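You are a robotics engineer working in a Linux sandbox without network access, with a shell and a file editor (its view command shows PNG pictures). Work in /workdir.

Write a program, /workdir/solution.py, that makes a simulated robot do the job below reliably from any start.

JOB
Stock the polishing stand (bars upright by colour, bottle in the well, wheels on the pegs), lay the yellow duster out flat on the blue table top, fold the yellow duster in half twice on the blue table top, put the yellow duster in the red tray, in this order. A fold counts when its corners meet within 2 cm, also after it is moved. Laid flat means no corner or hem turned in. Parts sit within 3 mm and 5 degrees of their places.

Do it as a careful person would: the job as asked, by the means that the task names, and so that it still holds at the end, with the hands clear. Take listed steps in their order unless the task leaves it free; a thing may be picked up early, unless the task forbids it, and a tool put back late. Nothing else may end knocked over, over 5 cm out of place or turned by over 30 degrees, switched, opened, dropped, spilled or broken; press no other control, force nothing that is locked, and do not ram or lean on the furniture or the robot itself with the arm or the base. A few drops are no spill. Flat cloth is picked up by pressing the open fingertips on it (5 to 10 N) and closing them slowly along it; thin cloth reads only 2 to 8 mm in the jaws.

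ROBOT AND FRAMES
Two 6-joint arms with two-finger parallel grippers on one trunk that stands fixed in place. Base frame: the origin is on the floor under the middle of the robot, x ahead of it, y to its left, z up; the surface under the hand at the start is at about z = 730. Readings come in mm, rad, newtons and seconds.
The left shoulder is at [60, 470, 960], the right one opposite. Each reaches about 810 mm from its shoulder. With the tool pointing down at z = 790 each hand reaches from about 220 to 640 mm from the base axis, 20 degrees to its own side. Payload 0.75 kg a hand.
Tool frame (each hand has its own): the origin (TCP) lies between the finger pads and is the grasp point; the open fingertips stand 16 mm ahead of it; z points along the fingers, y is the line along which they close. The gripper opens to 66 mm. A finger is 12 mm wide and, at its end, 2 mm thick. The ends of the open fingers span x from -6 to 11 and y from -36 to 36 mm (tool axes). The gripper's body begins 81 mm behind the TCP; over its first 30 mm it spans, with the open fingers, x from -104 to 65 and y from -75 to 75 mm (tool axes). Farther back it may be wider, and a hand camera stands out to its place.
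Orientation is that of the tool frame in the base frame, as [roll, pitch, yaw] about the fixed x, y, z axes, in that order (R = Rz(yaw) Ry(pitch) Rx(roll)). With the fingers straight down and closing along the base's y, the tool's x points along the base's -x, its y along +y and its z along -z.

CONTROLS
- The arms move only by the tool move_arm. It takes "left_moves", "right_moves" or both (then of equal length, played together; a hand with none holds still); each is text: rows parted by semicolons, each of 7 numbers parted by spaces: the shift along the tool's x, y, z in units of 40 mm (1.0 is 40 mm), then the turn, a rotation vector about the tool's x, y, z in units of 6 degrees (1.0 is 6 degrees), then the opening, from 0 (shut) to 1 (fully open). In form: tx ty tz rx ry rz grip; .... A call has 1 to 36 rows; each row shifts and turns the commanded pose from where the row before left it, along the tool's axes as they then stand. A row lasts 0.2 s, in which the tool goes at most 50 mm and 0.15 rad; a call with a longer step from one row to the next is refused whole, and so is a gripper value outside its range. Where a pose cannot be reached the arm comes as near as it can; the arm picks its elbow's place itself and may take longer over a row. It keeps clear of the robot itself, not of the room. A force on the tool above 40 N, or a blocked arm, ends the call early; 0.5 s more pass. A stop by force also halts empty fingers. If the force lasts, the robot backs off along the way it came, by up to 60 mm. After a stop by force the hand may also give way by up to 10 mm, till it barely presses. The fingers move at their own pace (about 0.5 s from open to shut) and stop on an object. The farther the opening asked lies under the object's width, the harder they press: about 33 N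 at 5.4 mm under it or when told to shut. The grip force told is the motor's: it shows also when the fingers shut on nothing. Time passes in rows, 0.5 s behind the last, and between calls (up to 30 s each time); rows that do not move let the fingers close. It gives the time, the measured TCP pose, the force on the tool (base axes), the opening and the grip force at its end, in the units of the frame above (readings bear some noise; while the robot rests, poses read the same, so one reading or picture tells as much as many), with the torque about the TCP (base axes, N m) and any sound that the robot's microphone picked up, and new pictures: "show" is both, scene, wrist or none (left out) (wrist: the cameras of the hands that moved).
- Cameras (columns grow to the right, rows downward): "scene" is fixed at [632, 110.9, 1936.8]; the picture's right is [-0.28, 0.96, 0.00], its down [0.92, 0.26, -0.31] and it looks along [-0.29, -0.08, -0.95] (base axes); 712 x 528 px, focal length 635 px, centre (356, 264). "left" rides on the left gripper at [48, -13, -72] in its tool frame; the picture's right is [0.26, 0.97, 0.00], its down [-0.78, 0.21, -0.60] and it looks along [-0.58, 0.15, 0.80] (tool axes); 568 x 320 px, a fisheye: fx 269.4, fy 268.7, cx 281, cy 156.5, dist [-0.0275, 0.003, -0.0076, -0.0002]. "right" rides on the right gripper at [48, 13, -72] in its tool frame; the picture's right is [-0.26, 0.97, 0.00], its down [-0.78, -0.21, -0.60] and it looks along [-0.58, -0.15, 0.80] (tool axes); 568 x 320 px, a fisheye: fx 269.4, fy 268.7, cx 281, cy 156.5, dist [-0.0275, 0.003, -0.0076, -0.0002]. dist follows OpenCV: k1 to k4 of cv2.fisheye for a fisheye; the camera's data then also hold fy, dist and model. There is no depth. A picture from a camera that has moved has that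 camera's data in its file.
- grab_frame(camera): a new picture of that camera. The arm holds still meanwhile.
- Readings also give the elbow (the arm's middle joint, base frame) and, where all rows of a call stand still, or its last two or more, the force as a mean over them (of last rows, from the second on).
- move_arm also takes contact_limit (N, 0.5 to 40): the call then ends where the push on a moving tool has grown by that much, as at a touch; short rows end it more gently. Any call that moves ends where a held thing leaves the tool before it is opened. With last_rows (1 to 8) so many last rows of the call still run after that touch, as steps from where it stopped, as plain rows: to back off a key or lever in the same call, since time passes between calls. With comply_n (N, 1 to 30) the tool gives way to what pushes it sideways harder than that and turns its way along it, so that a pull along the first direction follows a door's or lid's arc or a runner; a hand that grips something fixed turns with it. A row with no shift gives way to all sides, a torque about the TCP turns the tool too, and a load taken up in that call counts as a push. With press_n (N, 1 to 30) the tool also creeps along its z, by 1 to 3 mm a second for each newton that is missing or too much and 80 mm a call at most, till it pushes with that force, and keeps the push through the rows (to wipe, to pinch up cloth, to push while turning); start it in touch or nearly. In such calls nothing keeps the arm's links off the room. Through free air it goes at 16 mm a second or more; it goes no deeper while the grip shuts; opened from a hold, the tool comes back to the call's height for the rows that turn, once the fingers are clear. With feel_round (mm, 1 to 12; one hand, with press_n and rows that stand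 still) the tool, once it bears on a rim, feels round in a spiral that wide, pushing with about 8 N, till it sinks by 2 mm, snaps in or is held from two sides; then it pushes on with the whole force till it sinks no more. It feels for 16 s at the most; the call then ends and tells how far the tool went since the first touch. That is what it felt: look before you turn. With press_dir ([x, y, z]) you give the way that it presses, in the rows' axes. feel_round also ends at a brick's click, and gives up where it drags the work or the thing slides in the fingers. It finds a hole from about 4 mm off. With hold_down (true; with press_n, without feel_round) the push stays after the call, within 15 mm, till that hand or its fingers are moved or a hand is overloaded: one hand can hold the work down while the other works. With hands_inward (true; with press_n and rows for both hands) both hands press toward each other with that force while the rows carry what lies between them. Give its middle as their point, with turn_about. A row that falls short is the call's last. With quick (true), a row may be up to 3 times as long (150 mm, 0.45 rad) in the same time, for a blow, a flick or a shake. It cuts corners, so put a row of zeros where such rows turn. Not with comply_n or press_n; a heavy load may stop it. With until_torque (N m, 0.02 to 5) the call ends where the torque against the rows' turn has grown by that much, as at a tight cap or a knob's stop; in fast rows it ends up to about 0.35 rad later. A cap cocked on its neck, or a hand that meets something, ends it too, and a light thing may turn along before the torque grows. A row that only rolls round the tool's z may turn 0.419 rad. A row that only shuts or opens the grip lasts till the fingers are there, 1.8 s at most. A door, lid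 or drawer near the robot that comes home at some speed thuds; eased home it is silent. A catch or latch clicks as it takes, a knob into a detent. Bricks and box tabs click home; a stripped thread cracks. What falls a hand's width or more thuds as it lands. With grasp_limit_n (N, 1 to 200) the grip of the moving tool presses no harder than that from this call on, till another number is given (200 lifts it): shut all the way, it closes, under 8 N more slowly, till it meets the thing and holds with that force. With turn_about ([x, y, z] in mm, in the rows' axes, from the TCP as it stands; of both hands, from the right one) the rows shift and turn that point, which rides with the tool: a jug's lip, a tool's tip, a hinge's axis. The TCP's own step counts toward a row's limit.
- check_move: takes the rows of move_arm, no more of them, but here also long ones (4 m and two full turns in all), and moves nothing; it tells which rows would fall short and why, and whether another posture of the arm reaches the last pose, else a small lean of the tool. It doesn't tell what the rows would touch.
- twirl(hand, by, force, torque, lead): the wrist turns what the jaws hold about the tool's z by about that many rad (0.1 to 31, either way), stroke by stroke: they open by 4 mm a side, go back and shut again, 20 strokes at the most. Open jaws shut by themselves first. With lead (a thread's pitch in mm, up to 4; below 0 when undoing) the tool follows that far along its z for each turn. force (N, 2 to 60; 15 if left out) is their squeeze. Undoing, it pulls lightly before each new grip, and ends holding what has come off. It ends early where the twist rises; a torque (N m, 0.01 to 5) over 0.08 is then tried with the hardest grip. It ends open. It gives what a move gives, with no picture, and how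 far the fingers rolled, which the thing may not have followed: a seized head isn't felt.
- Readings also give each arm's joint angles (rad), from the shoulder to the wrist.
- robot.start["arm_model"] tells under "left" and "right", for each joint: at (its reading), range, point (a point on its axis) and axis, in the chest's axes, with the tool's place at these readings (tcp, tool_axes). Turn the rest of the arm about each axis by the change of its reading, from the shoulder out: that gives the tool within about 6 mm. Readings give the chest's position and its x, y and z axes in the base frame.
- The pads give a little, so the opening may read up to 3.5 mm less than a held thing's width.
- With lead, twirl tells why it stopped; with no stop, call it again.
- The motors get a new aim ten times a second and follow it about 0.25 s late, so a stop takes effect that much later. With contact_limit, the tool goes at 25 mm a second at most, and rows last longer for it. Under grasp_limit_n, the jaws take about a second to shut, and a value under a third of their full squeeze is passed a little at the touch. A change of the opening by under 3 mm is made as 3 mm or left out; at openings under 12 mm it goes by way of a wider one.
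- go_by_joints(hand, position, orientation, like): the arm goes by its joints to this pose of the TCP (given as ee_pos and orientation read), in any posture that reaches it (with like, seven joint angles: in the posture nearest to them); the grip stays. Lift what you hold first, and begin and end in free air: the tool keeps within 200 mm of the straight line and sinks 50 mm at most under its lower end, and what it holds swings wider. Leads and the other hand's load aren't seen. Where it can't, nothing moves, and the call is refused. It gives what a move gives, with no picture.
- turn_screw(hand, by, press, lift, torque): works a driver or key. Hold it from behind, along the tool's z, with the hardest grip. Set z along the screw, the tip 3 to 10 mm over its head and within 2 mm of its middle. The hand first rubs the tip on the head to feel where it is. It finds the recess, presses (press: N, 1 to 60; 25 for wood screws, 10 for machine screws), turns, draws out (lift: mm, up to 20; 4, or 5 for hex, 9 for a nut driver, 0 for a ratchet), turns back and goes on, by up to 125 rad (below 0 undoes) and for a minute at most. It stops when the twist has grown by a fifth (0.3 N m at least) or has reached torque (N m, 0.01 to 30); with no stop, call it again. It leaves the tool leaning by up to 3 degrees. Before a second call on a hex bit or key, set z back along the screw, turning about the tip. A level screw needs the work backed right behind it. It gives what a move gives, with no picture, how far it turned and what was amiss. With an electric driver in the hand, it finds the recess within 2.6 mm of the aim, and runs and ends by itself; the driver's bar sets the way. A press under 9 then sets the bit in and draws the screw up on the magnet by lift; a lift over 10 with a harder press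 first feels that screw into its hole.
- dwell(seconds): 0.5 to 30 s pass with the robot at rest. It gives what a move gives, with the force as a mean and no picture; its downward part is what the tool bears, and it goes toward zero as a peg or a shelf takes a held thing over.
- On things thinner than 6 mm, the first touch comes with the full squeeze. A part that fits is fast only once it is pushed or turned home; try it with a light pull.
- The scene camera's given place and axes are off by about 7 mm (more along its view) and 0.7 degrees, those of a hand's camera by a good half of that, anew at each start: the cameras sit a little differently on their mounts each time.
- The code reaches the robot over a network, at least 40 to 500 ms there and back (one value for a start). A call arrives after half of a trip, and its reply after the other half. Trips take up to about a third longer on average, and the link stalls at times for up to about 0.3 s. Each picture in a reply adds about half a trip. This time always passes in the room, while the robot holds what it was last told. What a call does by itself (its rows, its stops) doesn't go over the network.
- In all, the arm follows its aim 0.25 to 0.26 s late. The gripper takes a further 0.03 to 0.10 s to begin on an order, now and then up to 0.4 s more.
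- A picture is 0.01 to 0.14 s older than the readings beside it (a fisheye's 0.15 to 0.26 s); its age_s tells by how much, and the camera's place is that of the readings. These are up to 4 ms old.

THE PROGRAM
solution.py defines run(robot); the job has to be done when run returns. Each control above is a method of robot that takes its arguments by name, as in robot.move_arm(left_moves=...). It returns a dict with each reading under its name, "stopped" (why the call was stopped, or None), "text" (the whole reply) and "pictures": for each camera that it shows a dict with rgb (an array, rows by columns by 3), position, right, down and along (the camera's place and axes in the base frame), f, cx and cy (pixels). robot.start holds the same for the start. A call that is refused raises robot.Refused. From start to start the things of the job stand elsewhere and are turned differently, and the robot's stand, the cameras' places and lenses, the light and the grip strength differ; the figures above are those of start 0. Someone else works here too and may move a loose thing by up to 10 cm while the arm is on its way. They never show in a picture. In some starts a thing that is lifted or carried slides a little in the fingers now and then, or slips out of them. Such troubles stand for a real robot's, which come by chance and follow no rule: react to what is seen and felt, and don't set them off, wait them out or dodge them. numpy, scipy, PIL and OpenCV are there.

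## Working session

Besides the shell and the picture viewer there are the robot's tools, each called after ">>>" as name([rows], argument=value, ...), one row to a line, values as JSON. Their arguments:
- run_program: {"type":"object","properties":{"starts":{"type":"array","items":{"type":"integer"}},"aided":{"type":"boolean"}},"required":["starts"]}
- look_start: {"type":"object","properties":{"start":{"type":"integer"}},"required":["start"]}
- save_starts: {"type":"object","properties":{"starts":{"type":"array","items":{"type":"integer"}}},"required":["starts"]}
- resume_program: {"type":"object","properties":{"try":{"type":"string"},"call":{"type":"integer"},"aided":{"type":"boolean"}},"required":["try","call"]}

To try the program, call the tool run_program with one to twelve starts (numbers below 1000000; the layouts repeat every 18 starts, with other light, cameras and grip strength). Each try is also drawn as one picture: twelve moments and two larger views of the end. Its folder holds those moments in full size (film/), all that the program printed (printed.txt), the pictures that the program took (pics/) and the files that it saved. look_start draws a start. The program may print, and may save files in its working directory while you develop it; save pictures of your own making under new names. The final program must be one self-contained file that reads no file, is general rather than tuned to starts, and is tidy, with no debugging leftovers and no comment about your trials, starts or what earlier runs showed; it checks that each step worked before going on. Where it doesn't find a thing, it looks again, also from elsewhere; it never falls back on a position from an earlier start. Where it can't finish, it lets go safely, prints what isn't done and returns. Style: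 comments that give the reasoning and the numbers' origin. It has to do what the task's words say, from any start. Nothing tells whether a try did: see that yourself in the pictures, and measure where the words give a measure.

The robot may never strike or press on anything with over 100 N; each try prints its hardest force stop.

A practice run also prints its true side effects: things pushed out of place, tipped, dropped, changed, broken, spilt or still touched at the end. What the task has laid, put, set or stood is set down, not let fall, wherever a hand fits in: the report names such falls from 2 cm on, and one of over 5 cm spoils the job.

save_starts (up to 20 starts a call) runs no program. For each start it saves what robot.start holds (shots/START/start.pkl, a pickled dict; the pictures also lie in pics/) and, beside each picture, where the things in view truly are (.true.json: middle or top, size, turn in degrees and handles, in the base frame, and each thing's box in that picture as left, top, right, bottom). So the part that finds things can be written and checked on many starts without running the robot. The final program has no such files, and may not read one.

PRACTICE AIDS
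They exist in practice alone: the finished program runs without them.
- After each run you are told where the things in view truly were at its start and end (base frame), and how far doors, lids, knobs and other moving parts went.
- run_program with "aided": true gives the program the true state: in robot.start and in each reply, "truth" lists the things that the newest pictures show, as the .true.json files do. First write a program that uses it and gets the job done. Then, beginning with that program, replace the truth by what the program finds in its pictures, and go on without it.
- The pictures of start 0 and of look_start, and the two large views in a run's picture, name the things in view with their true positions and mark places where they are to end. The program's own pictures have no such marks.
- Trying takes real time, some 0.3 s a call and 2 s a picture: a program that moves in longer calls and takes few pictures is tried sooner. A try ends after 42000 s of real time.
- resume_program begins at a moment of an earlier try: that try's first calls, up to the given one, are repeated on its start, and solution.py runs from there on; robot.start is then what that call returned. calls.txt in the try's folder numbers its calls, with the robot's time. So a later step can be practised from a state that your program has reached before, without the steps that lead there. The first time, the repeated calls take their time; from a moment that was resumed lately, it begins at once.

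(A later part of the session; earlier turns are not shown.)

```bash
cd /workdir/dev && ls ../runs/172_start237/ck6[5-9]* ../runs/172_start238/ck456* | tr '\n' ' '; grep "^\[6[6-9]. " ../runs/172_start237/out.txt | grep "SLIDE\|LOST" | cut -c1-120; cat > t155.py <<'EOF'
from dry import *
lib.note=lambda *a:None
w=restore('/workdir/runs/172_start237/ck557.pkl'); print(w.bed,w.lane,w.table.p)
for y in range(75,125,8):
    print(y,[len(w.pinch_options(w.right,np.array([x,y*1.]),Y,(0,),SPINE_SPAN)) for x in range(370,441,7)],[len(w.pinch_options(w.right,np.array([x,y*1.]),Y,(-4,),SPINE_SPAN)) for x in range(370,441,7)])
w=restore('/workdir/runs/172_start238/ck456.pkl'); c=cloth_in(load('/workdir/runs/172_start238/v456.pkl'),7.5)
ahead=c.frame()[1]; out=unit(ahead-left_of(ahead)); corner=max(c.rectangle(),key=lambda k:k@out); cols=w.obstacles()
for s in (0.36,0.2,0):
  target,sight=at(corner-15*out,5),unit(np.r_[s*out,1])
  for arm in w.arms:
    for dist in (150,230):
      o=[]
      for roll in range(0,360,30):
        p=w.gazing(arm,target+dist*sight,target,rot_z(roll*DEG)[:,0]); pts=p(hand_points(66))
        o.append('r'*bool(arm.room(p)<=.05)+'c'*bool(cols.clearance(pts)<=15)+'z'*bool(pts[:,2].min()<=target[2]+35)+'h'*bool(abs(wrap(heading_of(p)-bearing(arm,p.p)))>=150*DEG) or 'OK')
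      print(s,arm.name,dist,' '.join(o))
EOF
python3 t155.py; grep -h "= fold_second" ../runs/1{67,69,70,72}_*/out.txt | grep "True$" | sed -E 's/.*top ([0-9]+) GAP \[ *([0-9]+) +([0-9]+)\] \[([0-9]+)\. ([0-9]+)\.\] short ([0-9]+) fill ([0-9.]+).*/\5 \4 s\6 f\7 g\2\/\3/' | sort | tr '\n' '|'
```

```text
../runs/172_start237/ck651.pkl ../runs/172_start237/ck653.pkl ../runs/172_start237/ck671.pkl ../runs/172_start237/ck679.pkl ../runs/172_start237/ck687.pkl ../runs/172_start237/ck695.pkl ../runs/172_start238/ck456.pkl [671 1776s 2718w] SLIDE -5.45 [410.9 221. ] [409.2 224.3] 0.00
[677 1790s 2733w] LOST () ['attempt', 'see_to_duster', 'fold_and_stow', '_ordered', 'fold_first']
[679 1794s 2736w] SLIDE -5.16 [413.9 219.3] [409.2 224.3] 0.00
[685 1808s 2751w] LOST () ['attempt', 'see_to_duster', 'fold_and_stow', '_ordered', 'fold_first']
[687 1812s 2754w] SLIDE -4.73 [414.9 218.6] [409.2 224.3] 0.00
[693 1826s 2769w] LOST () ['attempt', 'see_to_duster', 'fold_and_stow', '_ordered', 'fold_first']
[695 1830s 2772w] SLIDE -4.80 [414.1 219.9] [409.2 224.3] 0.00
[414.2 232.3] (np.float64(52.28123949425482), np.float64(422.67006856969107)) [488.2 231.9 730. ]
75 [4, 8, 8, 7, 5, 5, 5, 3, 3, 2, 1] [4, 4, 4, 4, 3, 3, 3, 2, 2, 2, 1]
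83 [4, 3, 6, 6, 6, 4, 3, 3, 2, 1, 0] [4, 4, 3, 3, 3, 3, 2, 2, 2, 1, 1]
91 [3, 3, 6, 5, 4, 4, 2, 1, 1, 0, 0] [3, 3, 3, 3, 2, 2, 2, 1, 1, 1, 0]
99 [3, 3, 2, 4, 4, 3, 2, 1, 0, 0, 0] [3, 3, 3, 2, 2, 2, 1, 1, 0, 0, 0]
107 [2, 2, 2, 1, 2, 2, 0, 0, 0, 0, 0] [3, 2, 2, 2, 1, 1, 1, 0, 0, 0, 0]
115 [2, 2, 1, 1, 1, 0, 0, 0, 0, 0, 0] [2, 2, 2, 1, 1, 0, 0, 0, 0, 0, 0]
123 [1, 1, 1, 0, 0, 0, 0, 0, 0, 0, 0] [2, 1, 1, 1, 0, 0, 0, 0, 0, 0, 0]
0.36 left 150 rcz rcz rc r r r r h rh rh r rz
0.36 left 230 r r r r r r r rh rh rh r r
0.36 right 150 rcz rcz rcz rz rz rz r r r r rzh rzh
0.36 right 230 r r r r r r r r r r rh h
0.2 left 150 r rc rc r r r OK h rh OK r r
0.2 left 230 r r r r r r OK h rh r r r
0.2 right 150 rc rc rcz rz rz r r r r r rh h
0.2 right 230 r r r r r r r r r r rh h
0 left 150 r r r r r OK OK OK rh OK OK r
0 left 230 r r r r r OK OK OK rh OK OK r
0 right 150 r r r r r r r r r r rh h
0 right 230 r r r r r r r r r r rh rh
146 147 s5 f0.997 g56/56|146 148 s8 f0.993 g16/16|147 147 s7 f0.996 g27/20|147 148 s13 f0.992 g17/13|147 148 s5 f1.002 g22/19|147 148 s6 f0.998 g28/28|147 150 s4 f0.999 g15/9|148 146 s6 f0.999 g38/33|148 147 s7 f0.999 g33/33|148 147 s8 f0.996 g24/22|148 147 s9 f0.994 g28/28|148 148 s7 f0.994 g22/18|148 149 s6 f0.998 g21/12|148 149 s8 f0.994 g96/96|148 153 s10 f0.993 g22/13|149 147 s5 f0.998 g15/10|149 147 s6 f0.998 g11/10|149 148 s5 f0.998 g11/8|149 150 s6 f0.998 g12/12|149 150 s7 f0.998 g9/9|150 148 s5 f0.996 g7/7|150 148 s6 f0.996 g11/10|150 152 s14 f0.991 g20/15|151 150 s11 f0.999 g17/15|153 148 s13 f0.982 g26/26|154 149 s14 f0.988 g26/22|156 149 s13 f0.964 g27/27|
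```

```bash
cd /workdir/dev && cat > t156.py <<'EOF'
from off import *
import re,os
ims=[];labels=[];N=12
def tile(d,n,lab):
    v=load(d+'/v%03d.pkl'%n); T=v.d['given']['table'] if 'given' in v.d else None
    g=np.indices((150,150)).transpose(1,2,0); c=np.array([T[0]-50,T[1]])
    P=np.dstack([c[0]+(75-g[...,0])*3.2,c[1]+(75-g[...,1])*3.2,np.full((150,150),735.)])
    ims.append(v.colours(v.project(P),0.5).clip(0,255).astype(np.uint8)); labels.append(lab)
if __name__=='__main__':
  for d in sorted(glob.glob('/workdir/runs/172_*')):
    L=open(d+'/out.txt').read().split('\n'); vs=sorted(int(f[-7:-4].lstrip('v') if f[-8]=='v' else f[-8:-4]) for f in glob.glob(d+'/v*.pkl'))
    for i,l in enumerate(L):
        if '= fold_second' in l and 'GAP [(' not in l:
            U=[]
            for x in L[i+1:]:
                if 'UNFOLDED' in x or '= into' in x: break
                if 'UNFOLDING' in x: U.append(x)
            if not U: continue
            for x in U[:6]:
                n=int(x[1:].split()[0]); m=[k for k in vs if k>n]
                if m: tile(d,m[0],d[-3:]+' '+x.split()[-1])
            while len(ims)%6: ims.append(np.zeros((150,150,3),np.uint8)); labels.append('')
  show(ims,12,1,labels); print(len(ims))
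EOF
python3 t156.py
```

```text
78
```

View /workdir/v/a.png

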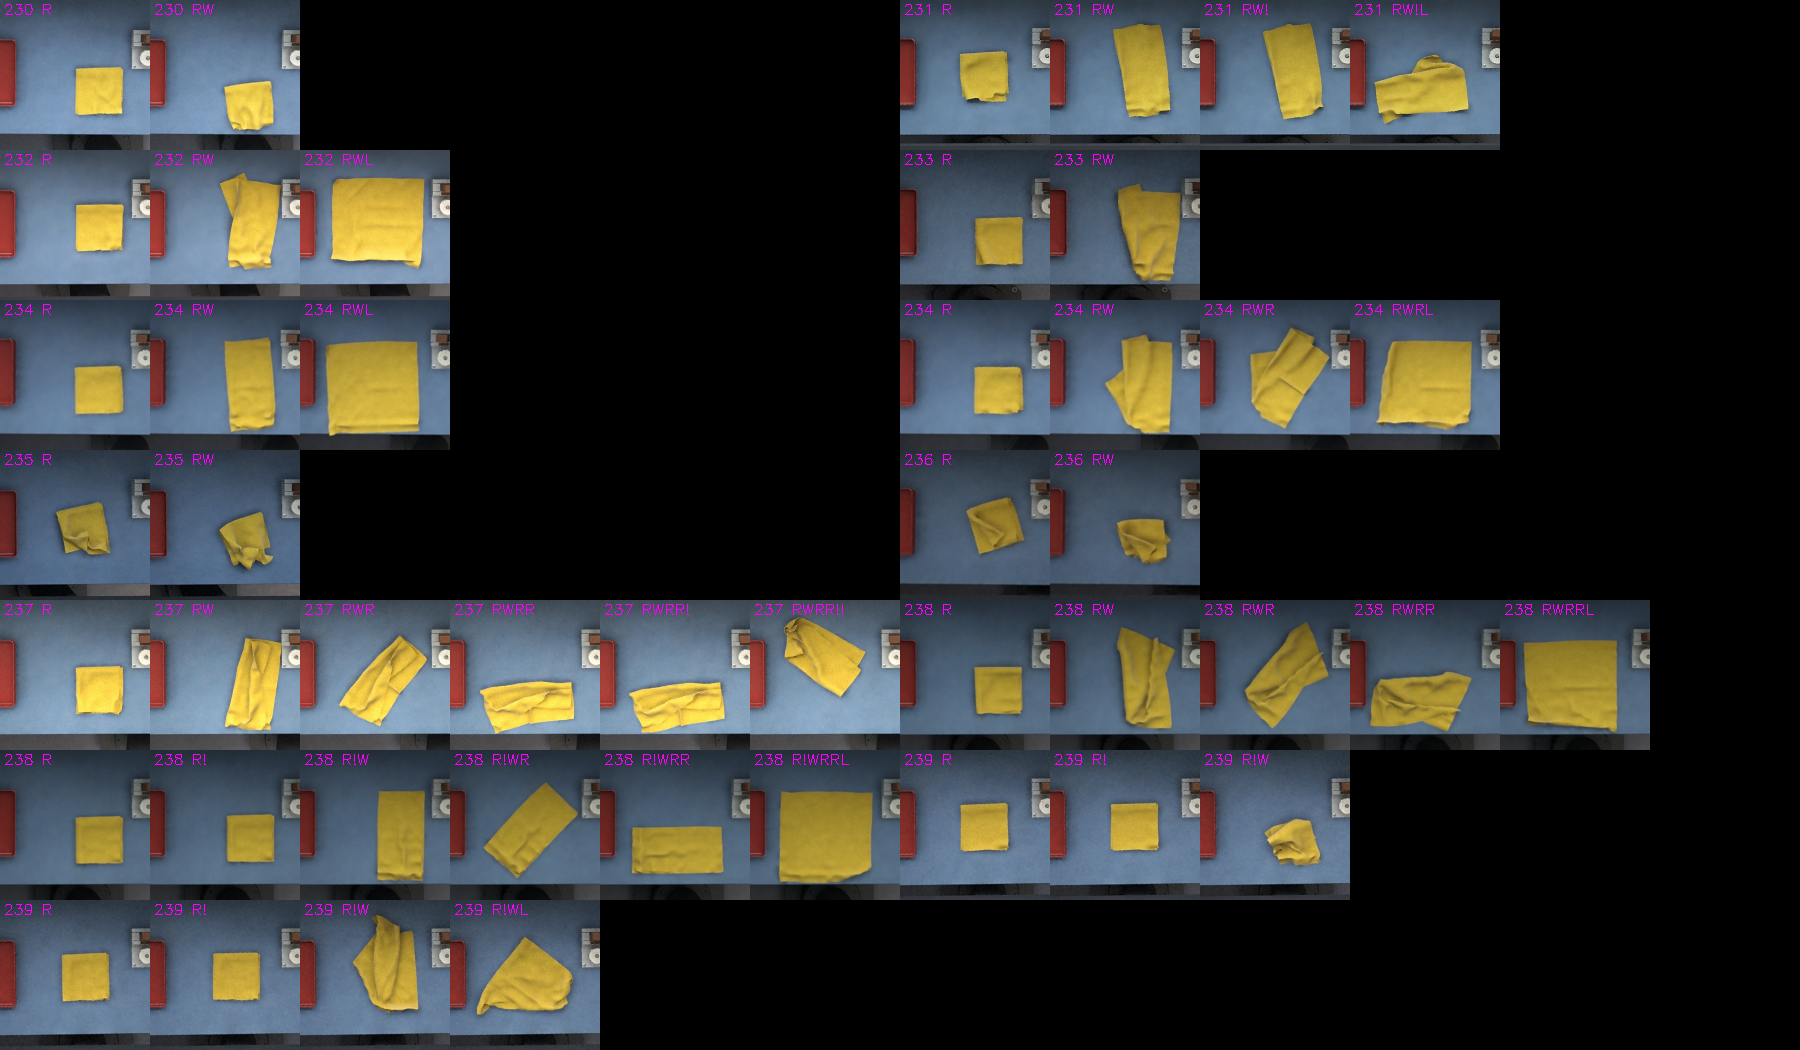

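```bash
cd /workdir/dev && cat > t157.py <<'EOF'
from t156 import *
def seq(d,lo,hi):
    L=open(d+'/out.txt').read().split('\n')
    for i,l in enumerate(L):
        if '] DOING' in l:
            n=int(l[1:].split()[0])
            if not lo<=n<=hi: continue
            tile(d,n,d[-3:]+' %d '%n+l[-1]); v=load(d+'/v%03d.pkl'%n); T=v.d['given']['table']; c=np.array([T[0]-50,T[1]])
            px=lambda p:(75-(np.atleast_2d(p)[:,:2]-c)/3.2)[:,::-1]
            dots(ims[-1],px(np.array([t for t in v.truth if t['name']=='yellow duster'][0]['own_corners'])),1,(255,0,0),2)
            for x in L[i+1:i+12]:
                if 'DOING' in x: break
                if '] pressed' in x: dots(ims[-1],px(np.array(re.search(r'(left|right) \[(.*?)\]',x).group(2).split(),float)),1,(0,0,255),2)
                if '] pinched' in x: labels[-1]+=' %.0f'%float(x.split()[-1])
for a in sys.argv[1:]:
    d,lo,hi=a.split(':'); seq('/workdir/runs/'+d,int(lo),int(hi))
show(ims,12,1,labels); print(len(ims))
EOF
python3 t157.py 172_start229:380:720 172_start230:130:320 172_start235:380:640
```

```text
63
```

View /workdir/v/a.png

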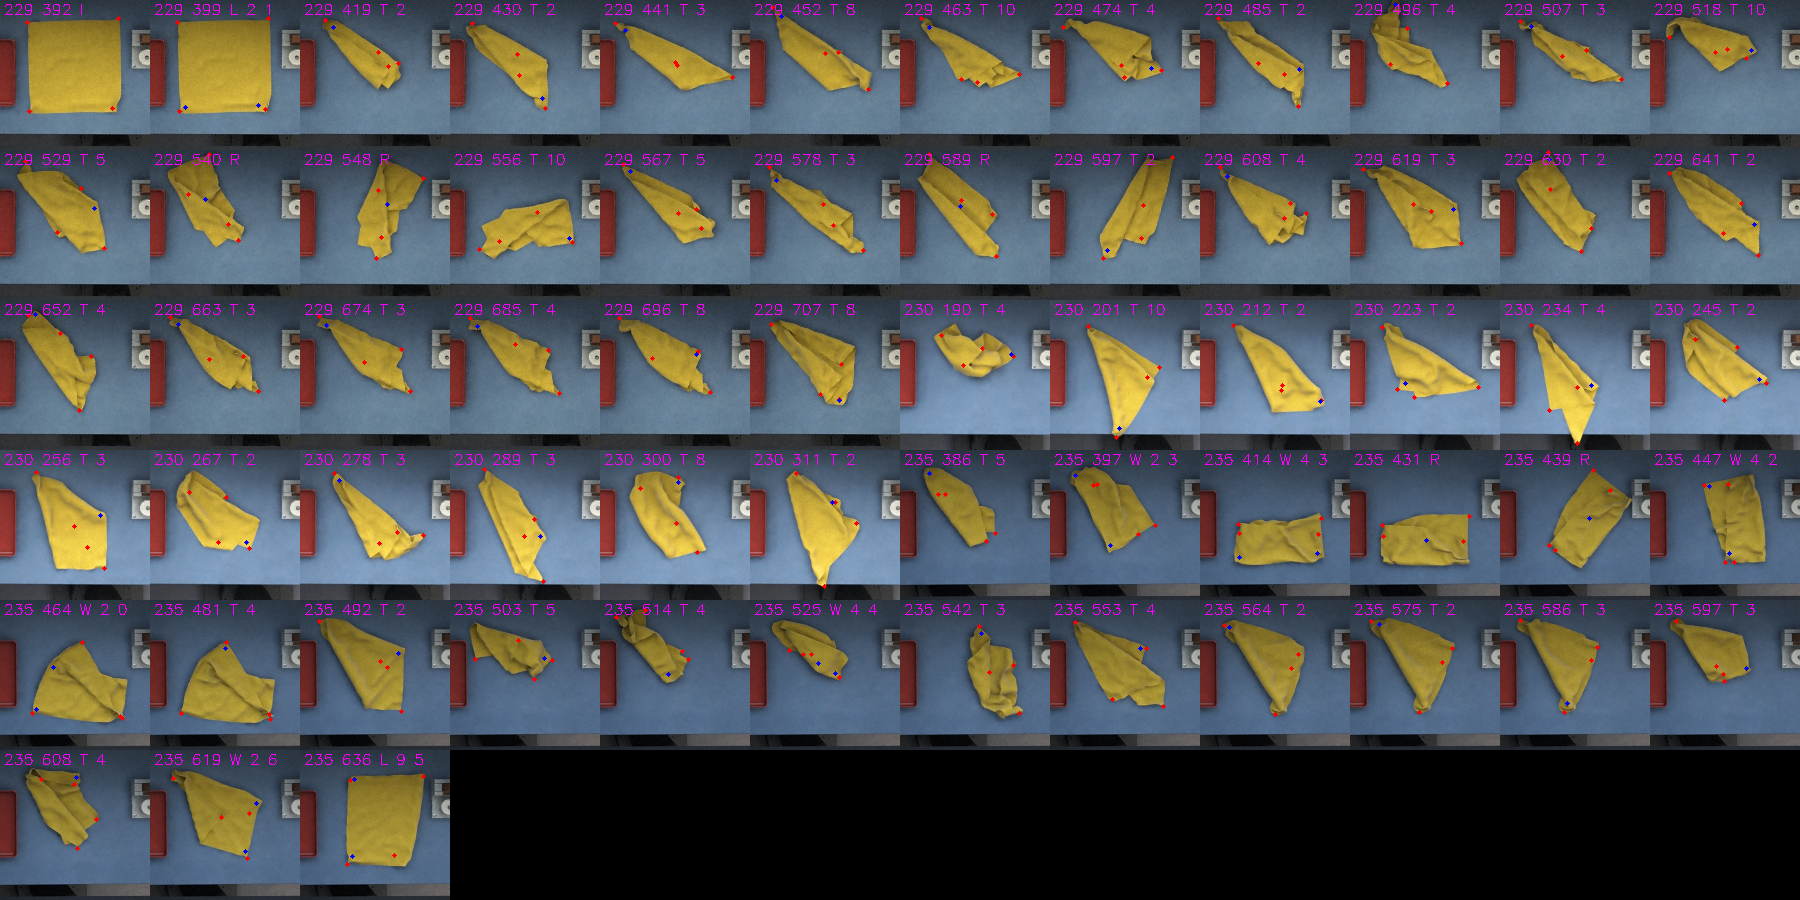

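```bash
cd /workdir/dev && cat > t158.py <<'EOF'
from dry import *
import re
lib.note=lambda *a:None
S=[]
for d in sorted(glob.glob('/workdir/runs/17[02]_*')):
    L=open(d+'/out.txt').read().split('\n')
    for l in L:
        if '] DOING' in l and re.search('T!?T$',l):
            n=int(l[1:].split()[0]); v=load(d+'/v%03d.pkl'%n); c=cloth_in(v); a=np.array([t for t in v.truth if t['name']=='yellow duster'][0]['own_corners'])[:,:2]
            w=restore(d+'/ck%03d.pkl'%n); H=c.hems(); o=[]
            for h in sorted(H,key=lambda h:-h.chance)[:3]:
                t=norm(a-h.start).min()<14
                g=('G' if w.hem_grip(c,h,False) else 'R' if w.facing(c,h) else '-') if h.chance>0.25 else '.'
                o.append('%s%.2f/%d%s'%('T' if t else 'f',h.chance,h.length,g))
            K=[(round(k.doubt,1),round(k.angle/DEG)) for k in c.corners() if norm(a-k.point).min()<14 and k.doubt>=4.5 and k.point[0]<w.bed[0]+40]
            S.append('%s.%d %s %s'%(d[-3:],n,' '.join(o),' '.join('d%.0f@%d'%k for k in K)))
print(len(S)); print(' | '.join(S))
EOF
time python3 t158.py
```

```text
107
212.232 T0.54/151G T0.41/252R  | 212.409 T0.89/149- T0.89/94- f0.47/173G  | 212.456 T0.34/165G f0.32/298R f0.07/161.  | 212.467 f0.27/92R f0.27/120R f0.12/87. d6@128 | 212.497 f0.65/264R f0.55/249R f0.55/170G  | 212.508 T0.33/148R T0.33/94R f0.23/147.  | 212.555 f0.17/206. f0.02/142.  | 212.566 T0.44/220R  | 212.577 f0.09/96. d6@39 | 212.586 f0.06/90. d6@40 | 212.597  d7@47 | 212.608  d7@42 | 212.619 f0.03/312. d6@52 | 212.630 f0.31/118R f0.03/97. f0.03/117. d5@68 | 212.641  d5@52 | 212.652  d7@45 | 212.663 f0.11/177. d11@30 | 212.674  d8@39 | 212.685 f0.04/163. d6@53 | 213.211 T0.45/95- f0.26/159-  | 213.740 f0.10/262. f0.10/185. d5@55 | 213.751 f0.20/308. f0.03/205. f0.03/191.  | 214.336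 f0.49/114G f0.49/289G f0.44/271R  | 215.540 T0.44/315- f0.08/116. f0.08/185. d7@42 | 215.551 f0.44/103- f0.44/106-  | 215.562 f0.55/108- f0.22/105. f0.22/259.  | 215.573 f0.47/107- f0.47/275R f0.22/102. d8@49 | 215.584  d7@43 | 215.614  d7@45 d6@119 | 215.625  d9@33 | 215.636 f0.29/146R f0.29/107R f0.17/115.  | 215.647 f0.52/128R f0.52/131R f0.18/130.  | 215.658 f0.50/99R f0.50/281R T0.31/167- d9@139 | 215.669 f0.34/101- f0.15/242. d5@52 | 216.269 f0.25/306. f0.25/158. f0.20/159.  | 217.417 T0.41/99R d7@47 | 217.712 T0.49/108R f0.38/171R f0.38/102-  | 217.723 T0.19/91. T0.19/261. d8@39 | 217.734 T0.06/86. T0.06/241. d5@67 | 217.745 f0.04/163.  | 217.756 T0.21/137. T0.21/264. d5@73 | 218.214 f0.30/121G f0.21/266.  | 219.340 T0.83/102- T0.83/255-  | 219.351 T0.49/277R T0.49/282R T0.40/312- d8@42 | 219.474 f0.76/92- d5@65 | 219.485 f0.52/279R T0.44/294R T0.44/100R  | 219.496 T0.42/173- T0.42/126G  | 223.244 f0.57/118R f0.57/294G f0.54/279R d7@57 | 223.255 f0.41/131- f0.35/273R f0.35/124-  | 223.703 T0.37/199R d15@21 | 223.714 f0.18/164. f0.16/120.  | 223.744 T0.63/277R T0.52/249G T0.45/274R d5@63 | 229.430 f0.11/248. f0.11/155. d9@42 | 229.441  d7@41 | 229.452 f0.17/309. f0.08/101. f0.08/211.  | 229.463  d6@47 d12@172 | 229.474 T0.45/122G f0.05/268. d8@137 | 229.485 f0.01/242. f0.01/136. d13@22 | 229.496  d9@41 | 229.507  d9@34 | 229.518 f0.57/138G f0.45/136G f0.45/197R  | 229.529 T0.39/159- d10@152 | 229.567 f0.23/102. f0.23/311. f0.13/99.  | 229.578 f0.02/148. d10@40 | 229.608   | 229.619 T0.36/139- T0.36/152G f0.15/150.  | 229.630 T0.58/127R T0.51/252R f0.32/313G  | 229.641 f0.06/101. d5@52 | 229.652 f0.70/168- T0.30/147G T0.30/308G  | 229.663 f0.01/264. f0.01/112. d9@36 | 229.674 T0.55/281R d8@37 | 229.685 T0.28/254R d7@42 | 229.696 T0.40/254R d10@31 | 229.707 T0.33/306G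 f0.20/94. f0.10/278.  | 230.201 T0.34/261R T0.34/251G d10@39 | 230.212 f0.19/140. f0.19/301.  | 230.223  d7@47 d7@122 d8@141 | 230.234  d7@42 d7@121 | 230.245  d6@48 d6@129 | 230.256 f0.57/158G f0.57/308R T0.33/173-  | 230.267 f0.53/130- f0.53/98R f0.22/99. d5@104 | 230.278  d8@44 | 230.289 T0.44/126- f0.14/200. f0.14/94. d6@42 | 230.300 f0.53/177- f0.53/129G f0.48/109-  | 230.311 T0.42/180- d10@33 | 230.702  d4@56 | 230.713 f0.03/97. f0.03/158.  | 232.279 f0.35/139- f0.35/87R f0.11/309.  | 233.822 T0.05/262. T0.05/97. d6@61 | 234.726 f0.68/85- T0.44/132R T0.44/193G  | 235.386  d11@151 d12@155 | 235.492 T0.37/314G T0.37/96- T0.36/199G  | 235.503 T0.51/103- d6@119 | 235.514 f0.18/224. d6@126 | 235.553 T0.44/239R T0.11/275. f0.05/97.  | 235.564  d6@62 | 235.575 f0.20/233. f0.20/233. d6@62 | 235.586 T0.17/220. T0.17/228. d7@58 | 235.597 f0.41/125- f0.41/127G f0.07/227.  | 235.608 T0.69/123- f0.43/159- f0.02/150. d6@119 | 239.199 T0.52/102- f0.13/192. f0.13/290.  | 239.373 f0.04/109. f0.04/269.  | 241.216 f0.33/273G f0.14/265.  | 241.358 T0.58/279G T0.54/158G T0.42/277G d7@38 | 241.369 T0.48/214R f0.28/225G f0.28/113R d6@55 | 241.518 f0.43/285R f0.43/124- f0.24/132. d6@125 d9@151 | 241.529 T0.91/168- T0.79/142- T0.79/113- d9@141
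real	1m32.291s
user	1m31.388s
sys	0m0.428s
```

```bash
cd /workdir/dev && cat > t159.py <<'EOF'
from off import *
import re
def V(d,l):
    v=pickle.load(open(d+'/v%03d.pkl'%int(l[1:].split()[0]),'rb')); p,R,w=v['hands']['left']
    return np.array([t for t in v['truth'] if t['name']=='yellow duster'][0]['own_corners']),Pose(p,R)(PINCH)
R=[]
for d in sorted(sum((glob.glob("/workdir/runs/%s_*"%x) for x in sys.argv[1].split(",")),[])):
    L=open(d+'/out.txt').read().split('\n')
    for i,l in enumerate(L):
        if '] overhang' not in l: continue
        j=next((k for k in range(i+1,len(L)) if '= fold_second' in L[k]),None); k=max(k for k in range(i) if '] = ' in L[k])
        if j is None or any('side -1' in x for x in L[max(0,k-25):k]): continue
        fl=[x for x in L[:i] if x.endswith('] FLAT')]; D=[x for x in L[i:j] if '] drift' in x]; g=[x.split('] ')[1].split() for x in L[i:j] if re.search('grip ',x)]
        if len(D)!=2 or not fl: continue
        b,_=V(d,fl[-1]); loc=b[:,:2]-b[:,:2].mean(0); o=[np.argmax(loc@s) for s in ((-1,-1),(1,-1),(1,1),(-1,1))]
        a=V(d,L[k])[0][o]; e=V(d,L[j])[0][o]; G,h=V(d,D[0]); G=G[o]
        c=cloth_in(load(d+'/v%03d.pkl'%int(L[k][1:].split()[0])),5); ah=c.frame()[1]; M=np.c_[ah,left_of(ah)]
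        a,e,G,h=a[:,:2]@M,e[:,:2]@M,G[:,:2]@M,h[:2]@M
        R.append([int(d[-3:]),float(l.split()[6]),angle_of(ah)/DEG,(a[2:].mean(0)-a[:2].mean(0))[0],*(G[2:].mean(0)-h),float(g[0][3]),float(g[0][5]),*(e[:2]-a[:2]).mean(0),*(e[2]-e[:2].mean(0)),*(e[3]-e[:2].mean(0))])
R=np.array(R); print('start skew ang trueskew | corner-hand x y | depth last | lower moved x y | E3 | E4'); print(np.round(R[np.argsort(R[:,1])]).astype(int))
EOF
python3 t159.py 167,169,170,172
```

```text
start skew ang trueskew | corner-hand x y | depth last | lower moved x y | E3 | E4
[[205  -5   0  -3  64  -3  13   4   0  -2   6 -11   6 -11]
 [228  -3   1  -1  71   8  18  -8   1   0  10  -3   2   6]
 [186  -2   1  -3  57  13  17  18  -1   0   1  -5   0  -2]
 [205  -1   1   1  63  10  17   4  -3  -1  -5 -17   4 -11]
 [210   0   2  12  78   4  17  -6  10  -7  -1  -9  -4 -11]
 [231   0   1   1  59   7  16  -8   1  -2  -3  -6  -2  -1]
 [193   0   2  -3  69  10  19  18   0   2  -1  -8  -8  -3]
 [239   0   2   4  64   1  19  -6   0   2   2  -5   7   2]
 [187   1   2  -2  55  11  17   4   2   4 -15 -12  -4 -15]
 [239   1   3  -3  58   0  19  -6   1   0 -26  14  -3  11]
 [232   1   1  -3  56 -15  12   2   0   0 -53  14  -5   2]
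 [204   1   2   1  54  14  20  18   0   0   2  -6  -4  -3]
 [238   1   0  -2  60   4  16  12   0   0  -3  -2  -8   2]
 [201   1   2  -1  61  22  27  40  -1   8  -3  -2  -7   3]
 [235   1   0   3  59   7  15  -8   1  -1  -6 -27 -19 -19]
 [233   2   2   3  64  12  17  36   4  -2  -4   0  -8   0]
 [234   2   3   2  61  14  18  -2   1   0  -5  -4  -5   0]
 [231   2   2  -1  59   1  18  -8   2  -1  -7 -26 -13 -10]
 [190   2   0  -3  58  26  27  10   2   8  -6 -24   0  -8]
 [188   2   1 -26  38 -15  18  26  -1   2   2 -11 -61  61]
 [206   3   1  -2  65  14  20  26  -1   5  -4 -18 -10  -5]
 [234   3   2  -2  58   9  19   0   0   0 -10  -8 -12  -5]
 [236   3   0  -5  61 -20  16  18   1   0 -25  -3 -13   3]
 [232   4   3  12  58  10  19   6   0  -1   4 -15   1 -14]
 [239   4   3   5  64  -4  16  -8   2  -1 -11   0  -4   3]
 [180   5   1   0  66  12  20   2   3   0 -10  -5  -9  -1]
 [230   6   2   5  61   5  16  24   5   0 -15  -4  -4  -1]
 [206   6   2 -10  52   6  20  26   0   3  -9 -17 -23 -10]
 [238   7   1   8  60   6  16  12  -3  -2  -8  -8  -7   3]
 [206   7   2  11  65  13  15  24   2  -2  -1  -7  -8 -14]
 [237   8   2   5  64   6  22  40   0   0 -12  -8 -17   0]]
```

```bash
cd /workdir && cp -r src /tmp/src_172 && python3 - <<'EOF'
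def edit(p,*pairs):
    s=open(p).read()
    for a,b in pairs:
        assert s.count(a)==1,(p,a,s.count(a))
        s=s.replace(a,b)
    open(p,'w').write(s)
edit('src/80_fold.py',
("OVERHANG = 24.5                         # with less the end slides off the rim, with more it sags into the tray",
 "OVERHANG = 26.5                         # under 20 the finger misses the end, and from 33 on it sags into the tray"),
("self.bed - (5, 8))\n            raise Lost","self.bed - (24, 10))       # into the right arm's reach\n            raise Lost"),
("""        depth, skew = SIDE - RAMP_LOSS - (held - right) @ left, (crossing - right) @ ahead
        hinge = right + (held - crossing) @ ahead * ahead + HALF * left
""","""        depth = SIDE - RAMP_LOSS - (held - right) @ left
        hinge = held - (HALF - RAMP_LOSS - depth) * left + 2 * ahead        # drooping, the corners land 2 mm short
"""),
("""        stations = [(at(hinge + radius * np.cos(angle * DEG) * left + skew * max(0.0, 1 - angle / 70) * ahead,
""","""        # It comes down aslant from their side, so that they are swept outward and don't turn under.
        stations = [(at(hinge + radius * np.cos(angle * DEG) * left + np.interp(angle, (25, 140, 180), (-2, 8, 0)) * ahead,
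"""),
("self.close_look(corner, out, height, (0.36, 0))","self.close_look(corner, out, height, (20, 10, 0))"),
("""    def is_packet(self, cloth):
        return cloth.folded(HALF)

    def is_stowed(self, cloth):
        return self.is_packet(cloth) and""","""    def is_packet(self, cloth):
        return cloth.folded(HALF) and cloth.frame()[2][1] < HALF + 6      # else the upper half hides by how much it overshoots

    def is_stowed(self, cloth):
        return cloth.folded(HALF) and"""),
("self.is_strip, 20)","self.is_strip, 21)"),("self.is_packet, 19)","self.is_packet, 15.5)"),("self.is_stowed, 19)","self.is_stowed, 18)"),
)
edit('src/70_duster.py',
('''    def close_look(self, corner, out, height, slant):
        """The duster's outline in a hand's picture of a corner. `slant` tells how far outside and to the left of it
        the camera stands for each mm of its height."""
        target, sight = at(corner - 15 * out, height), unit(np.r_[slant[0] * out + slant[1] * left_of(out), 1])
        columns, options = self.obstacles(), []
        for arm, distance, roll in itertools.product(self.arms, (150, 190, 230), np.arange(0, 360, 15) * DEG):
            pose = self.gazing(arm, target + distance * sight, target, rot_z(roll)[:, 0])
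            points = pose(hand_points(FULL_OPEN))
            if (arm.room(pose) > 0.05 and columns.clearance(points) > 15 and points[:, 2].min() > target[2] + 35
                    and abs(wrap(heading_of(pose) - bearing(arm, pose.p))) < 150 * DEG):
                options.append((distance / 100 + np.arccos(-pose.R[2, 2]) + 0.3 * (arm is self.right), arm, pose))
        if not options:
            raise Lost
''','''    def close_look(self, corner, out, height, slants):
        """The duster's outline in a hand's picture of a corner, seen from outside by the first of the `slants`,
        in degrees, that is in reach."""
        target, columns, options = at(corner - 15 * out, height), self.obstacles(), []
        for slant in np.multiply(slants, DEG):
            for arm, distance, roll in itertools.product(self.arms, (150, 190, 230), np.arange(0, 360, 15) * DEG):
                pose = self.gazing(arm, target + distance * np.r_[np.sin(slant) * out, np.cos(slant)], target, rot_z(roll)[:, 0])
                points = pose(hand_points(FULL_OPEN))
                if (arm.room(pose) > 0.05 and columns.clearance(points) > 15 and points[:, 2].min() > target[2] + 35
                        and abs(wrap(heading_of(pose) - bearing(arm, pose.p))) < 150 * DEG):
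                    options.append((distance / 100 + np.arccos(-pose.R[2, 2]) + 0.3 * (arm is self.right), arm, pose))
            if options:
                break
        else:
            raise Lost
'''),
('''note("SIDEVIEW" if slant[1] or slant[0] > 1 else "PACKET" if slant[0] > 0 else "CORNER VIEW", [cloth.view.number], np.round(corner, 1).tolist(), np.round(out, 3).tolist(), [float(height)], list(slant))''',
 '''note("PACKET" if slant >= 0 else "CORNER VIEW", [cloth.view.number], np.round(corner, 1).tolist(), np.round(out, 3).tolist(), [float(height)], [float(slant)])'''),
("LAYER, (-0.84, 0))","LAYER, (-40, -30))"),
('''    def likely_tips(self, cloth, repeats):
        """The outline's corners, the most promising to hang the duster from first, after so many trails in a row."""
        def merit(corner):''','''    def likely_tips(self, cloth, done):
        """The outline's corners that are worth hanging the duster from after the moves `done`, the most promising first."""
        repeats = done[len(done.rstrip("T!")):].count("T")

        def merit(corner):'''),
('''        corners, skip = sorted(cloth.corners(), key=merit, reverse=True), repeats % 4 // 2
        return corners[skip:] + corners[:skip]
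''','''        # Taken where it has just been let go, it would only come to lie as it does.
        corners = [corner for corner in cloth.corners() if not done.endswith(("T", "!")) or norm(corner.point - self.trail_end()) > 75]
        return sorted(corners, key=merit, reverse=True)[repeats % 4 // 2:]
'''),
('''    def lay_trail(self, heading):''','''    def trail_end(self):
        return np.array([PLATFORM_X + 130, self.bed[1] - 145]) + TRAIL * rot_z(self.trail_course())[:2, 0]

    def lay_trail(self, heading):'''),
('''        end = np.array([PLATFORM_X + 130, self.bed[1] - 145]) + TRAIL * way
        start, *points = flinging(end, -way,''','''        start, *points = flinging(self.trail_end(), -way,'''),
('''    def likely_hems(self, cloth, last, sheet):
        """The hems worth pinching after the lay `last`, the most promising first."""
''','''    def likely_hems(self, cloth, last, sheet, trails):
        """The hems worth pinching after the lay `last`, or else after so many `trails` of late; the most promising first."""
'''),
('''        # On an open duster any long hem is a better bet than to begin anew.
''','''        # Creases make true hems look doubtful. When trails show no better ones, half of those with a chance of 0.3 are true.
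        least = 0.58 if last else np.interp(trails, (1, 4), (0.58, 0.28))
        # On an open duster any long hem is a better bet than to begin anew.
'''),
("self.true_hem > 0.5) > 0.58]","self.true_hem > 0.5) > least]"),
('''self.likely_tips(cloth, done[len(done.rstrip("T!")):].count("T")), 2 * deeper)''','''self.likely_tips(cloth, done), 2 * deeper)'''),
("self.likely_hems(cloth, lays[-1:], sheet)",'''self.likely_hems(cloth, lays[-1:], sheet, done[-7:].count("T"))'''),
)
EOF
./b.sh main_f
grep -n "L!\|O!\|STOP" runs/172_start229/out.txt | grep STOP | cut -c1-140; grep -h -B4 "left the tool" runs/172_*/out.txt | grep "pinched\|STOP" | sed -E 's/^\[([0-9]+).*pinched (left|right|both).* ([0-9.]+)$/\2 \3/; s/.*STOP.*row ([0-9]+) \((left|right).*/-> row \1 \2;/' | tr '\n' ' '; echo; grep -h "] pinched \(left\|right\)" runs/17[02]_*/out.txt | awk '{w=$NF; b=(w<0.8)?"0":(w<1.3)?"1.0":(w<1.6)?"1.3":(w<1.9)?"1.6":(w<2.2)?"1.9":"ok"; c[b]++} END{for(k in c) print k,c[k]}'
```

```text
44:[88 200s 267w] STOP stopped in row 3 (right hand): it sank and bears again, or is held fro
77:[154 318s 386w] STOP stopped in row 3 (right hand): it sank and bears again, or is held fro
90:[176 354s 420w] STOP stopped in row 3 (right hand): it sank and bears again, or is held fro
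left 4.50 -> row 4 left; right 3.90 -> row 3 left; both 1.30 -> row 4 right; 
1.0 7
1.3 5
1.6 27
0 34
1.9 59
ok 681
```

```bash
cd /workdir/dev && cat > t160.py <<'EOF'
import re,glob
R=[]
for d in sorted(glob.glob('/workdir/runs/1[67][0-9]_*')):
    try: T=open(d+'/out.txt').read()
    except: continue
    for seg in T.split('] DOING ')[1:]:
        letter=seg.split('\n')[0][-1]; seg=seg.split('SPREAD?')[0]
        ws=[float(l.split()[-1]) for l in seg.split('\n') if re.search(r'\] pinched (left|right)',l)]
        lost=[l for l in seg.split('\n') if 'LOST' in l]
        if len(ws)==2 and min(ws)>0.8: R.append((min(ws),bool(lost),letter,d.split('/')[-1],ws,lost[0][-40:] if lost else ''))
for lo,hi in ((.8,1.25),(1.25,1.55),(1.55,1.85),(1.85,2.15),(2.15,3),(3,20)):
    r=[x for x in R if lo<=x[0]<hi]; print(lo,hi,len(r),sum(x[1] for x in r))
print([(x[2],x[3][-3:],x[4]) for x in R if x[1]])
EOF
python3 t160.py; awk '/^\[(40[3-9]|41[0-9]) /' ../runs/172_start229/out.txt | grep -v "CHECKP\|RECT" | cut -c1-150
```

```text
0.8 1.25 8 6
1.25 1.55 16 2
1.55 1.85 48 3
1.85 2.15 99 8
2.15 3 282 5
3 20 190 7
[('W', '108', [3.5, 23.0]), ('O', '111', [3.4, 2.2]), ('W', '118', [8.8, 1.5]), ('F', '183', [2.1, 1.3]), ('L', '194', [4.2, 4.9]), ('L', '194', [2.3, 4.9]), ('O', '197', [2.3, 2.3]), ('L', '200', [11.9, 1.1]), ('F', '201', [2.2, 1.8]), ('F', '201', [4.0, 2.2]), ('W', '202', [2.0, 3.1]), ('L', '203', [2.9, 2.0]), ('F', '204', [2.6, 2.0]), ('W', '208', [3.7, 2.1]), ('L', '210', [3.2, 1.9]), ('F', '215', [3.3, 3.3]), ('F', '215', [5.3, 4.0]), ('W', '217', [4.3, 0.9]), ('F', '219', [2.1, 2.4]), ('W', '219', [1.8, 3.5]), ('W', '219', [6.3, 4.2]), ('O', '219', [3.8, 2.8]), ('W', '219', [2.4, 1.0]), ('L', '229', [3.0, 1.0]), ('L', '229', [2.0, 1.2]), ('W', '230', [5.2, 4.5]), ('W',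 '230', [1.8, 1.8]), ('O', '230', [4.9, 2.1]), ('W', '232', [4.5, 1.1]), ('W', '232', [3.9, 18.8]), ('O', '233', [2.0, 2.6])]
[403 1052s 1641w] pressed left [282.5 255.6 732. ] [ 0.8 -1.8  2. ] [-4.4  3.3 14.9] heading -88.42 lean 6.00
[404 1056s 1649w] pinched left [ 2.  -3.1  2. ] [-2.1  2.3 10.5] 2.00
[408 1066s 1674w] pressed right [289.   22.8 733.7] [1.6 4.5 3.7] [-1.8 -6.2  9.6] heading 91.58 lean 6.00
[409 1074s 1701w] pinched right [1.6 7.1 3.6] [-1.4 -3.3 10.1] 1.20
[409 1074s 1701w] run 264.03 223.74
[409 1074s 1703w] HANDS TIGHT -0.35
[410 1080s 1719w] LOST () ['lay_back', 'fling', 'carry_both', 'bear', 'check_hold']
[419 1104s 1770w] SPREAD? CLOTH [[460, 118, 1], [425, 53, 4], [562, 289, 23], [414, 86, 28]] top 40.00 open 0.28
[419 1104s 1770w] DOING LL!TWLSIL!T
```

```bash
cd /workdir && wc -l src/* && cat build.py && cat dev/main_f.py && cat src/90_job.py
```

```text
   104 src/00_head.py
   237 src/10_arm.py
   219 src/20_vision.py
   313 src/30_world.py
   218 src/40_parts.py
    78 src/45_room.py
   365 src/50_stock.py
   257 src/55_cloth.py
   268 src/60_hands.py
   411 src/70_duster.py
   292 src/80_fold.py
    47 src/90_job.py
  2809 total
import sys,glob,re
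parts=sorted(glob.glob('/workdir/src/*.py'))
txt='\n\n'.join(open(p).read().strip('\n')+'\n' for p in parts)
open('/workdir/dev/lib.py','w').write(txt)
if len(sys.argv)>1:
    txt+='\n\n'+open('/workdir/dev/debug.py').read()+'\n\n'+open(sys.argv[1]).read()
else:
    txt='\n'.join(l for l in txt.split('\n') if not (l.endswith('# dbg') or re.match(r'\s*(note|cloth_truth|checkpoint|spy_corner)\(',l)))
    compile(txt,'solution','exec')
open('/workdir/solution.py','w').write(txt)
LIMIT = 55 * 60
_next = Spreader.next_move
class Timeout(Exception): pass
def _limited(self, *a):
    if time.time() - _STATE['w0'] > LIMIT: raise Timeout
    return _next(self, *a)
Spreader.next_move = _limited
_unfold = Folder.unfold
def _unfold2(self):
    if time.time() - _STATE['w0'] > LIMIT: raise Timeout
    return _unfold(self)
Folder.unfold = _unfold2
_run, _attempt = run, Worker.attempt
def _noted(self, work, words):
    ok = _attempt(self, work, words); note('DONE' if ok else 'UNDONE', words); checkpoint(self)
    return ok
Worker.attempt = _noted
def run(robot):
    try:
        _run(Spy(robot))
    except Exception:
        note(traceback.format_exc())
# ---------------------------------------------------------------- the job

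class Worker(Folder):

    def survey(self):
        self.calibrate()
        if not any(self.find_tray(self.look()) for _ in range(3)):
            raise Failed("the tray was not found")

    def see_to_duster(self):
        """Spread, fold and stow the duster, anew if a fold comes out untidy."""
        begun = ""
        while not self.fold_and_stow(self.spread(begun)):
            print("The duster came out untidy, and is spread anew.")
            begun = self.unfold()
            note("UNFOLDED", begun)

    def give_up(self):
        """Set down whatever the hands hold, and take them out of the way."""
        for arm in self.arms:
            if arm.opening == 0 and arm.width >= 16:        # a part; it ends 60 mm at most under the fingertips
                self.go(arm, arm.pose.raised(min(0.0, TABLE_Z + FLIGHT - tips(arm)[2])), speed=10)
                for _ in range(2):
                    self.press(arm, 4, FLIGHT / 2)
                self.hold_still({arm: FULL_OPEN}, 3)
                self.go(arm, hovering(arm.pose, FLIGHT), speed=10)
        self.release()

    def attempt(self, work, words):
        """Do a part of the job. If that fails, let go and say so."""
        try:
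            work()
        except Failed as reason:
            print("Not done: %s (%s)." % (words, reason))
            with suppress(Failed):
                self.give_up()
            return False
        return True


def run(robot):
    worker = Worker(robot)
    if worker.attempt(worker.survey, "the whole job"):
        stocked = worker.attempt(worker.stock, "stocking the stand")
        worker.attempt(worker.see_to_duster, "folding the duster and putting it in the tray")
        if stocked:                     # the duster has been swung about beside the stand, so that is checked once more
            worker.attempt(worker.stock, "stocking the stand")
```

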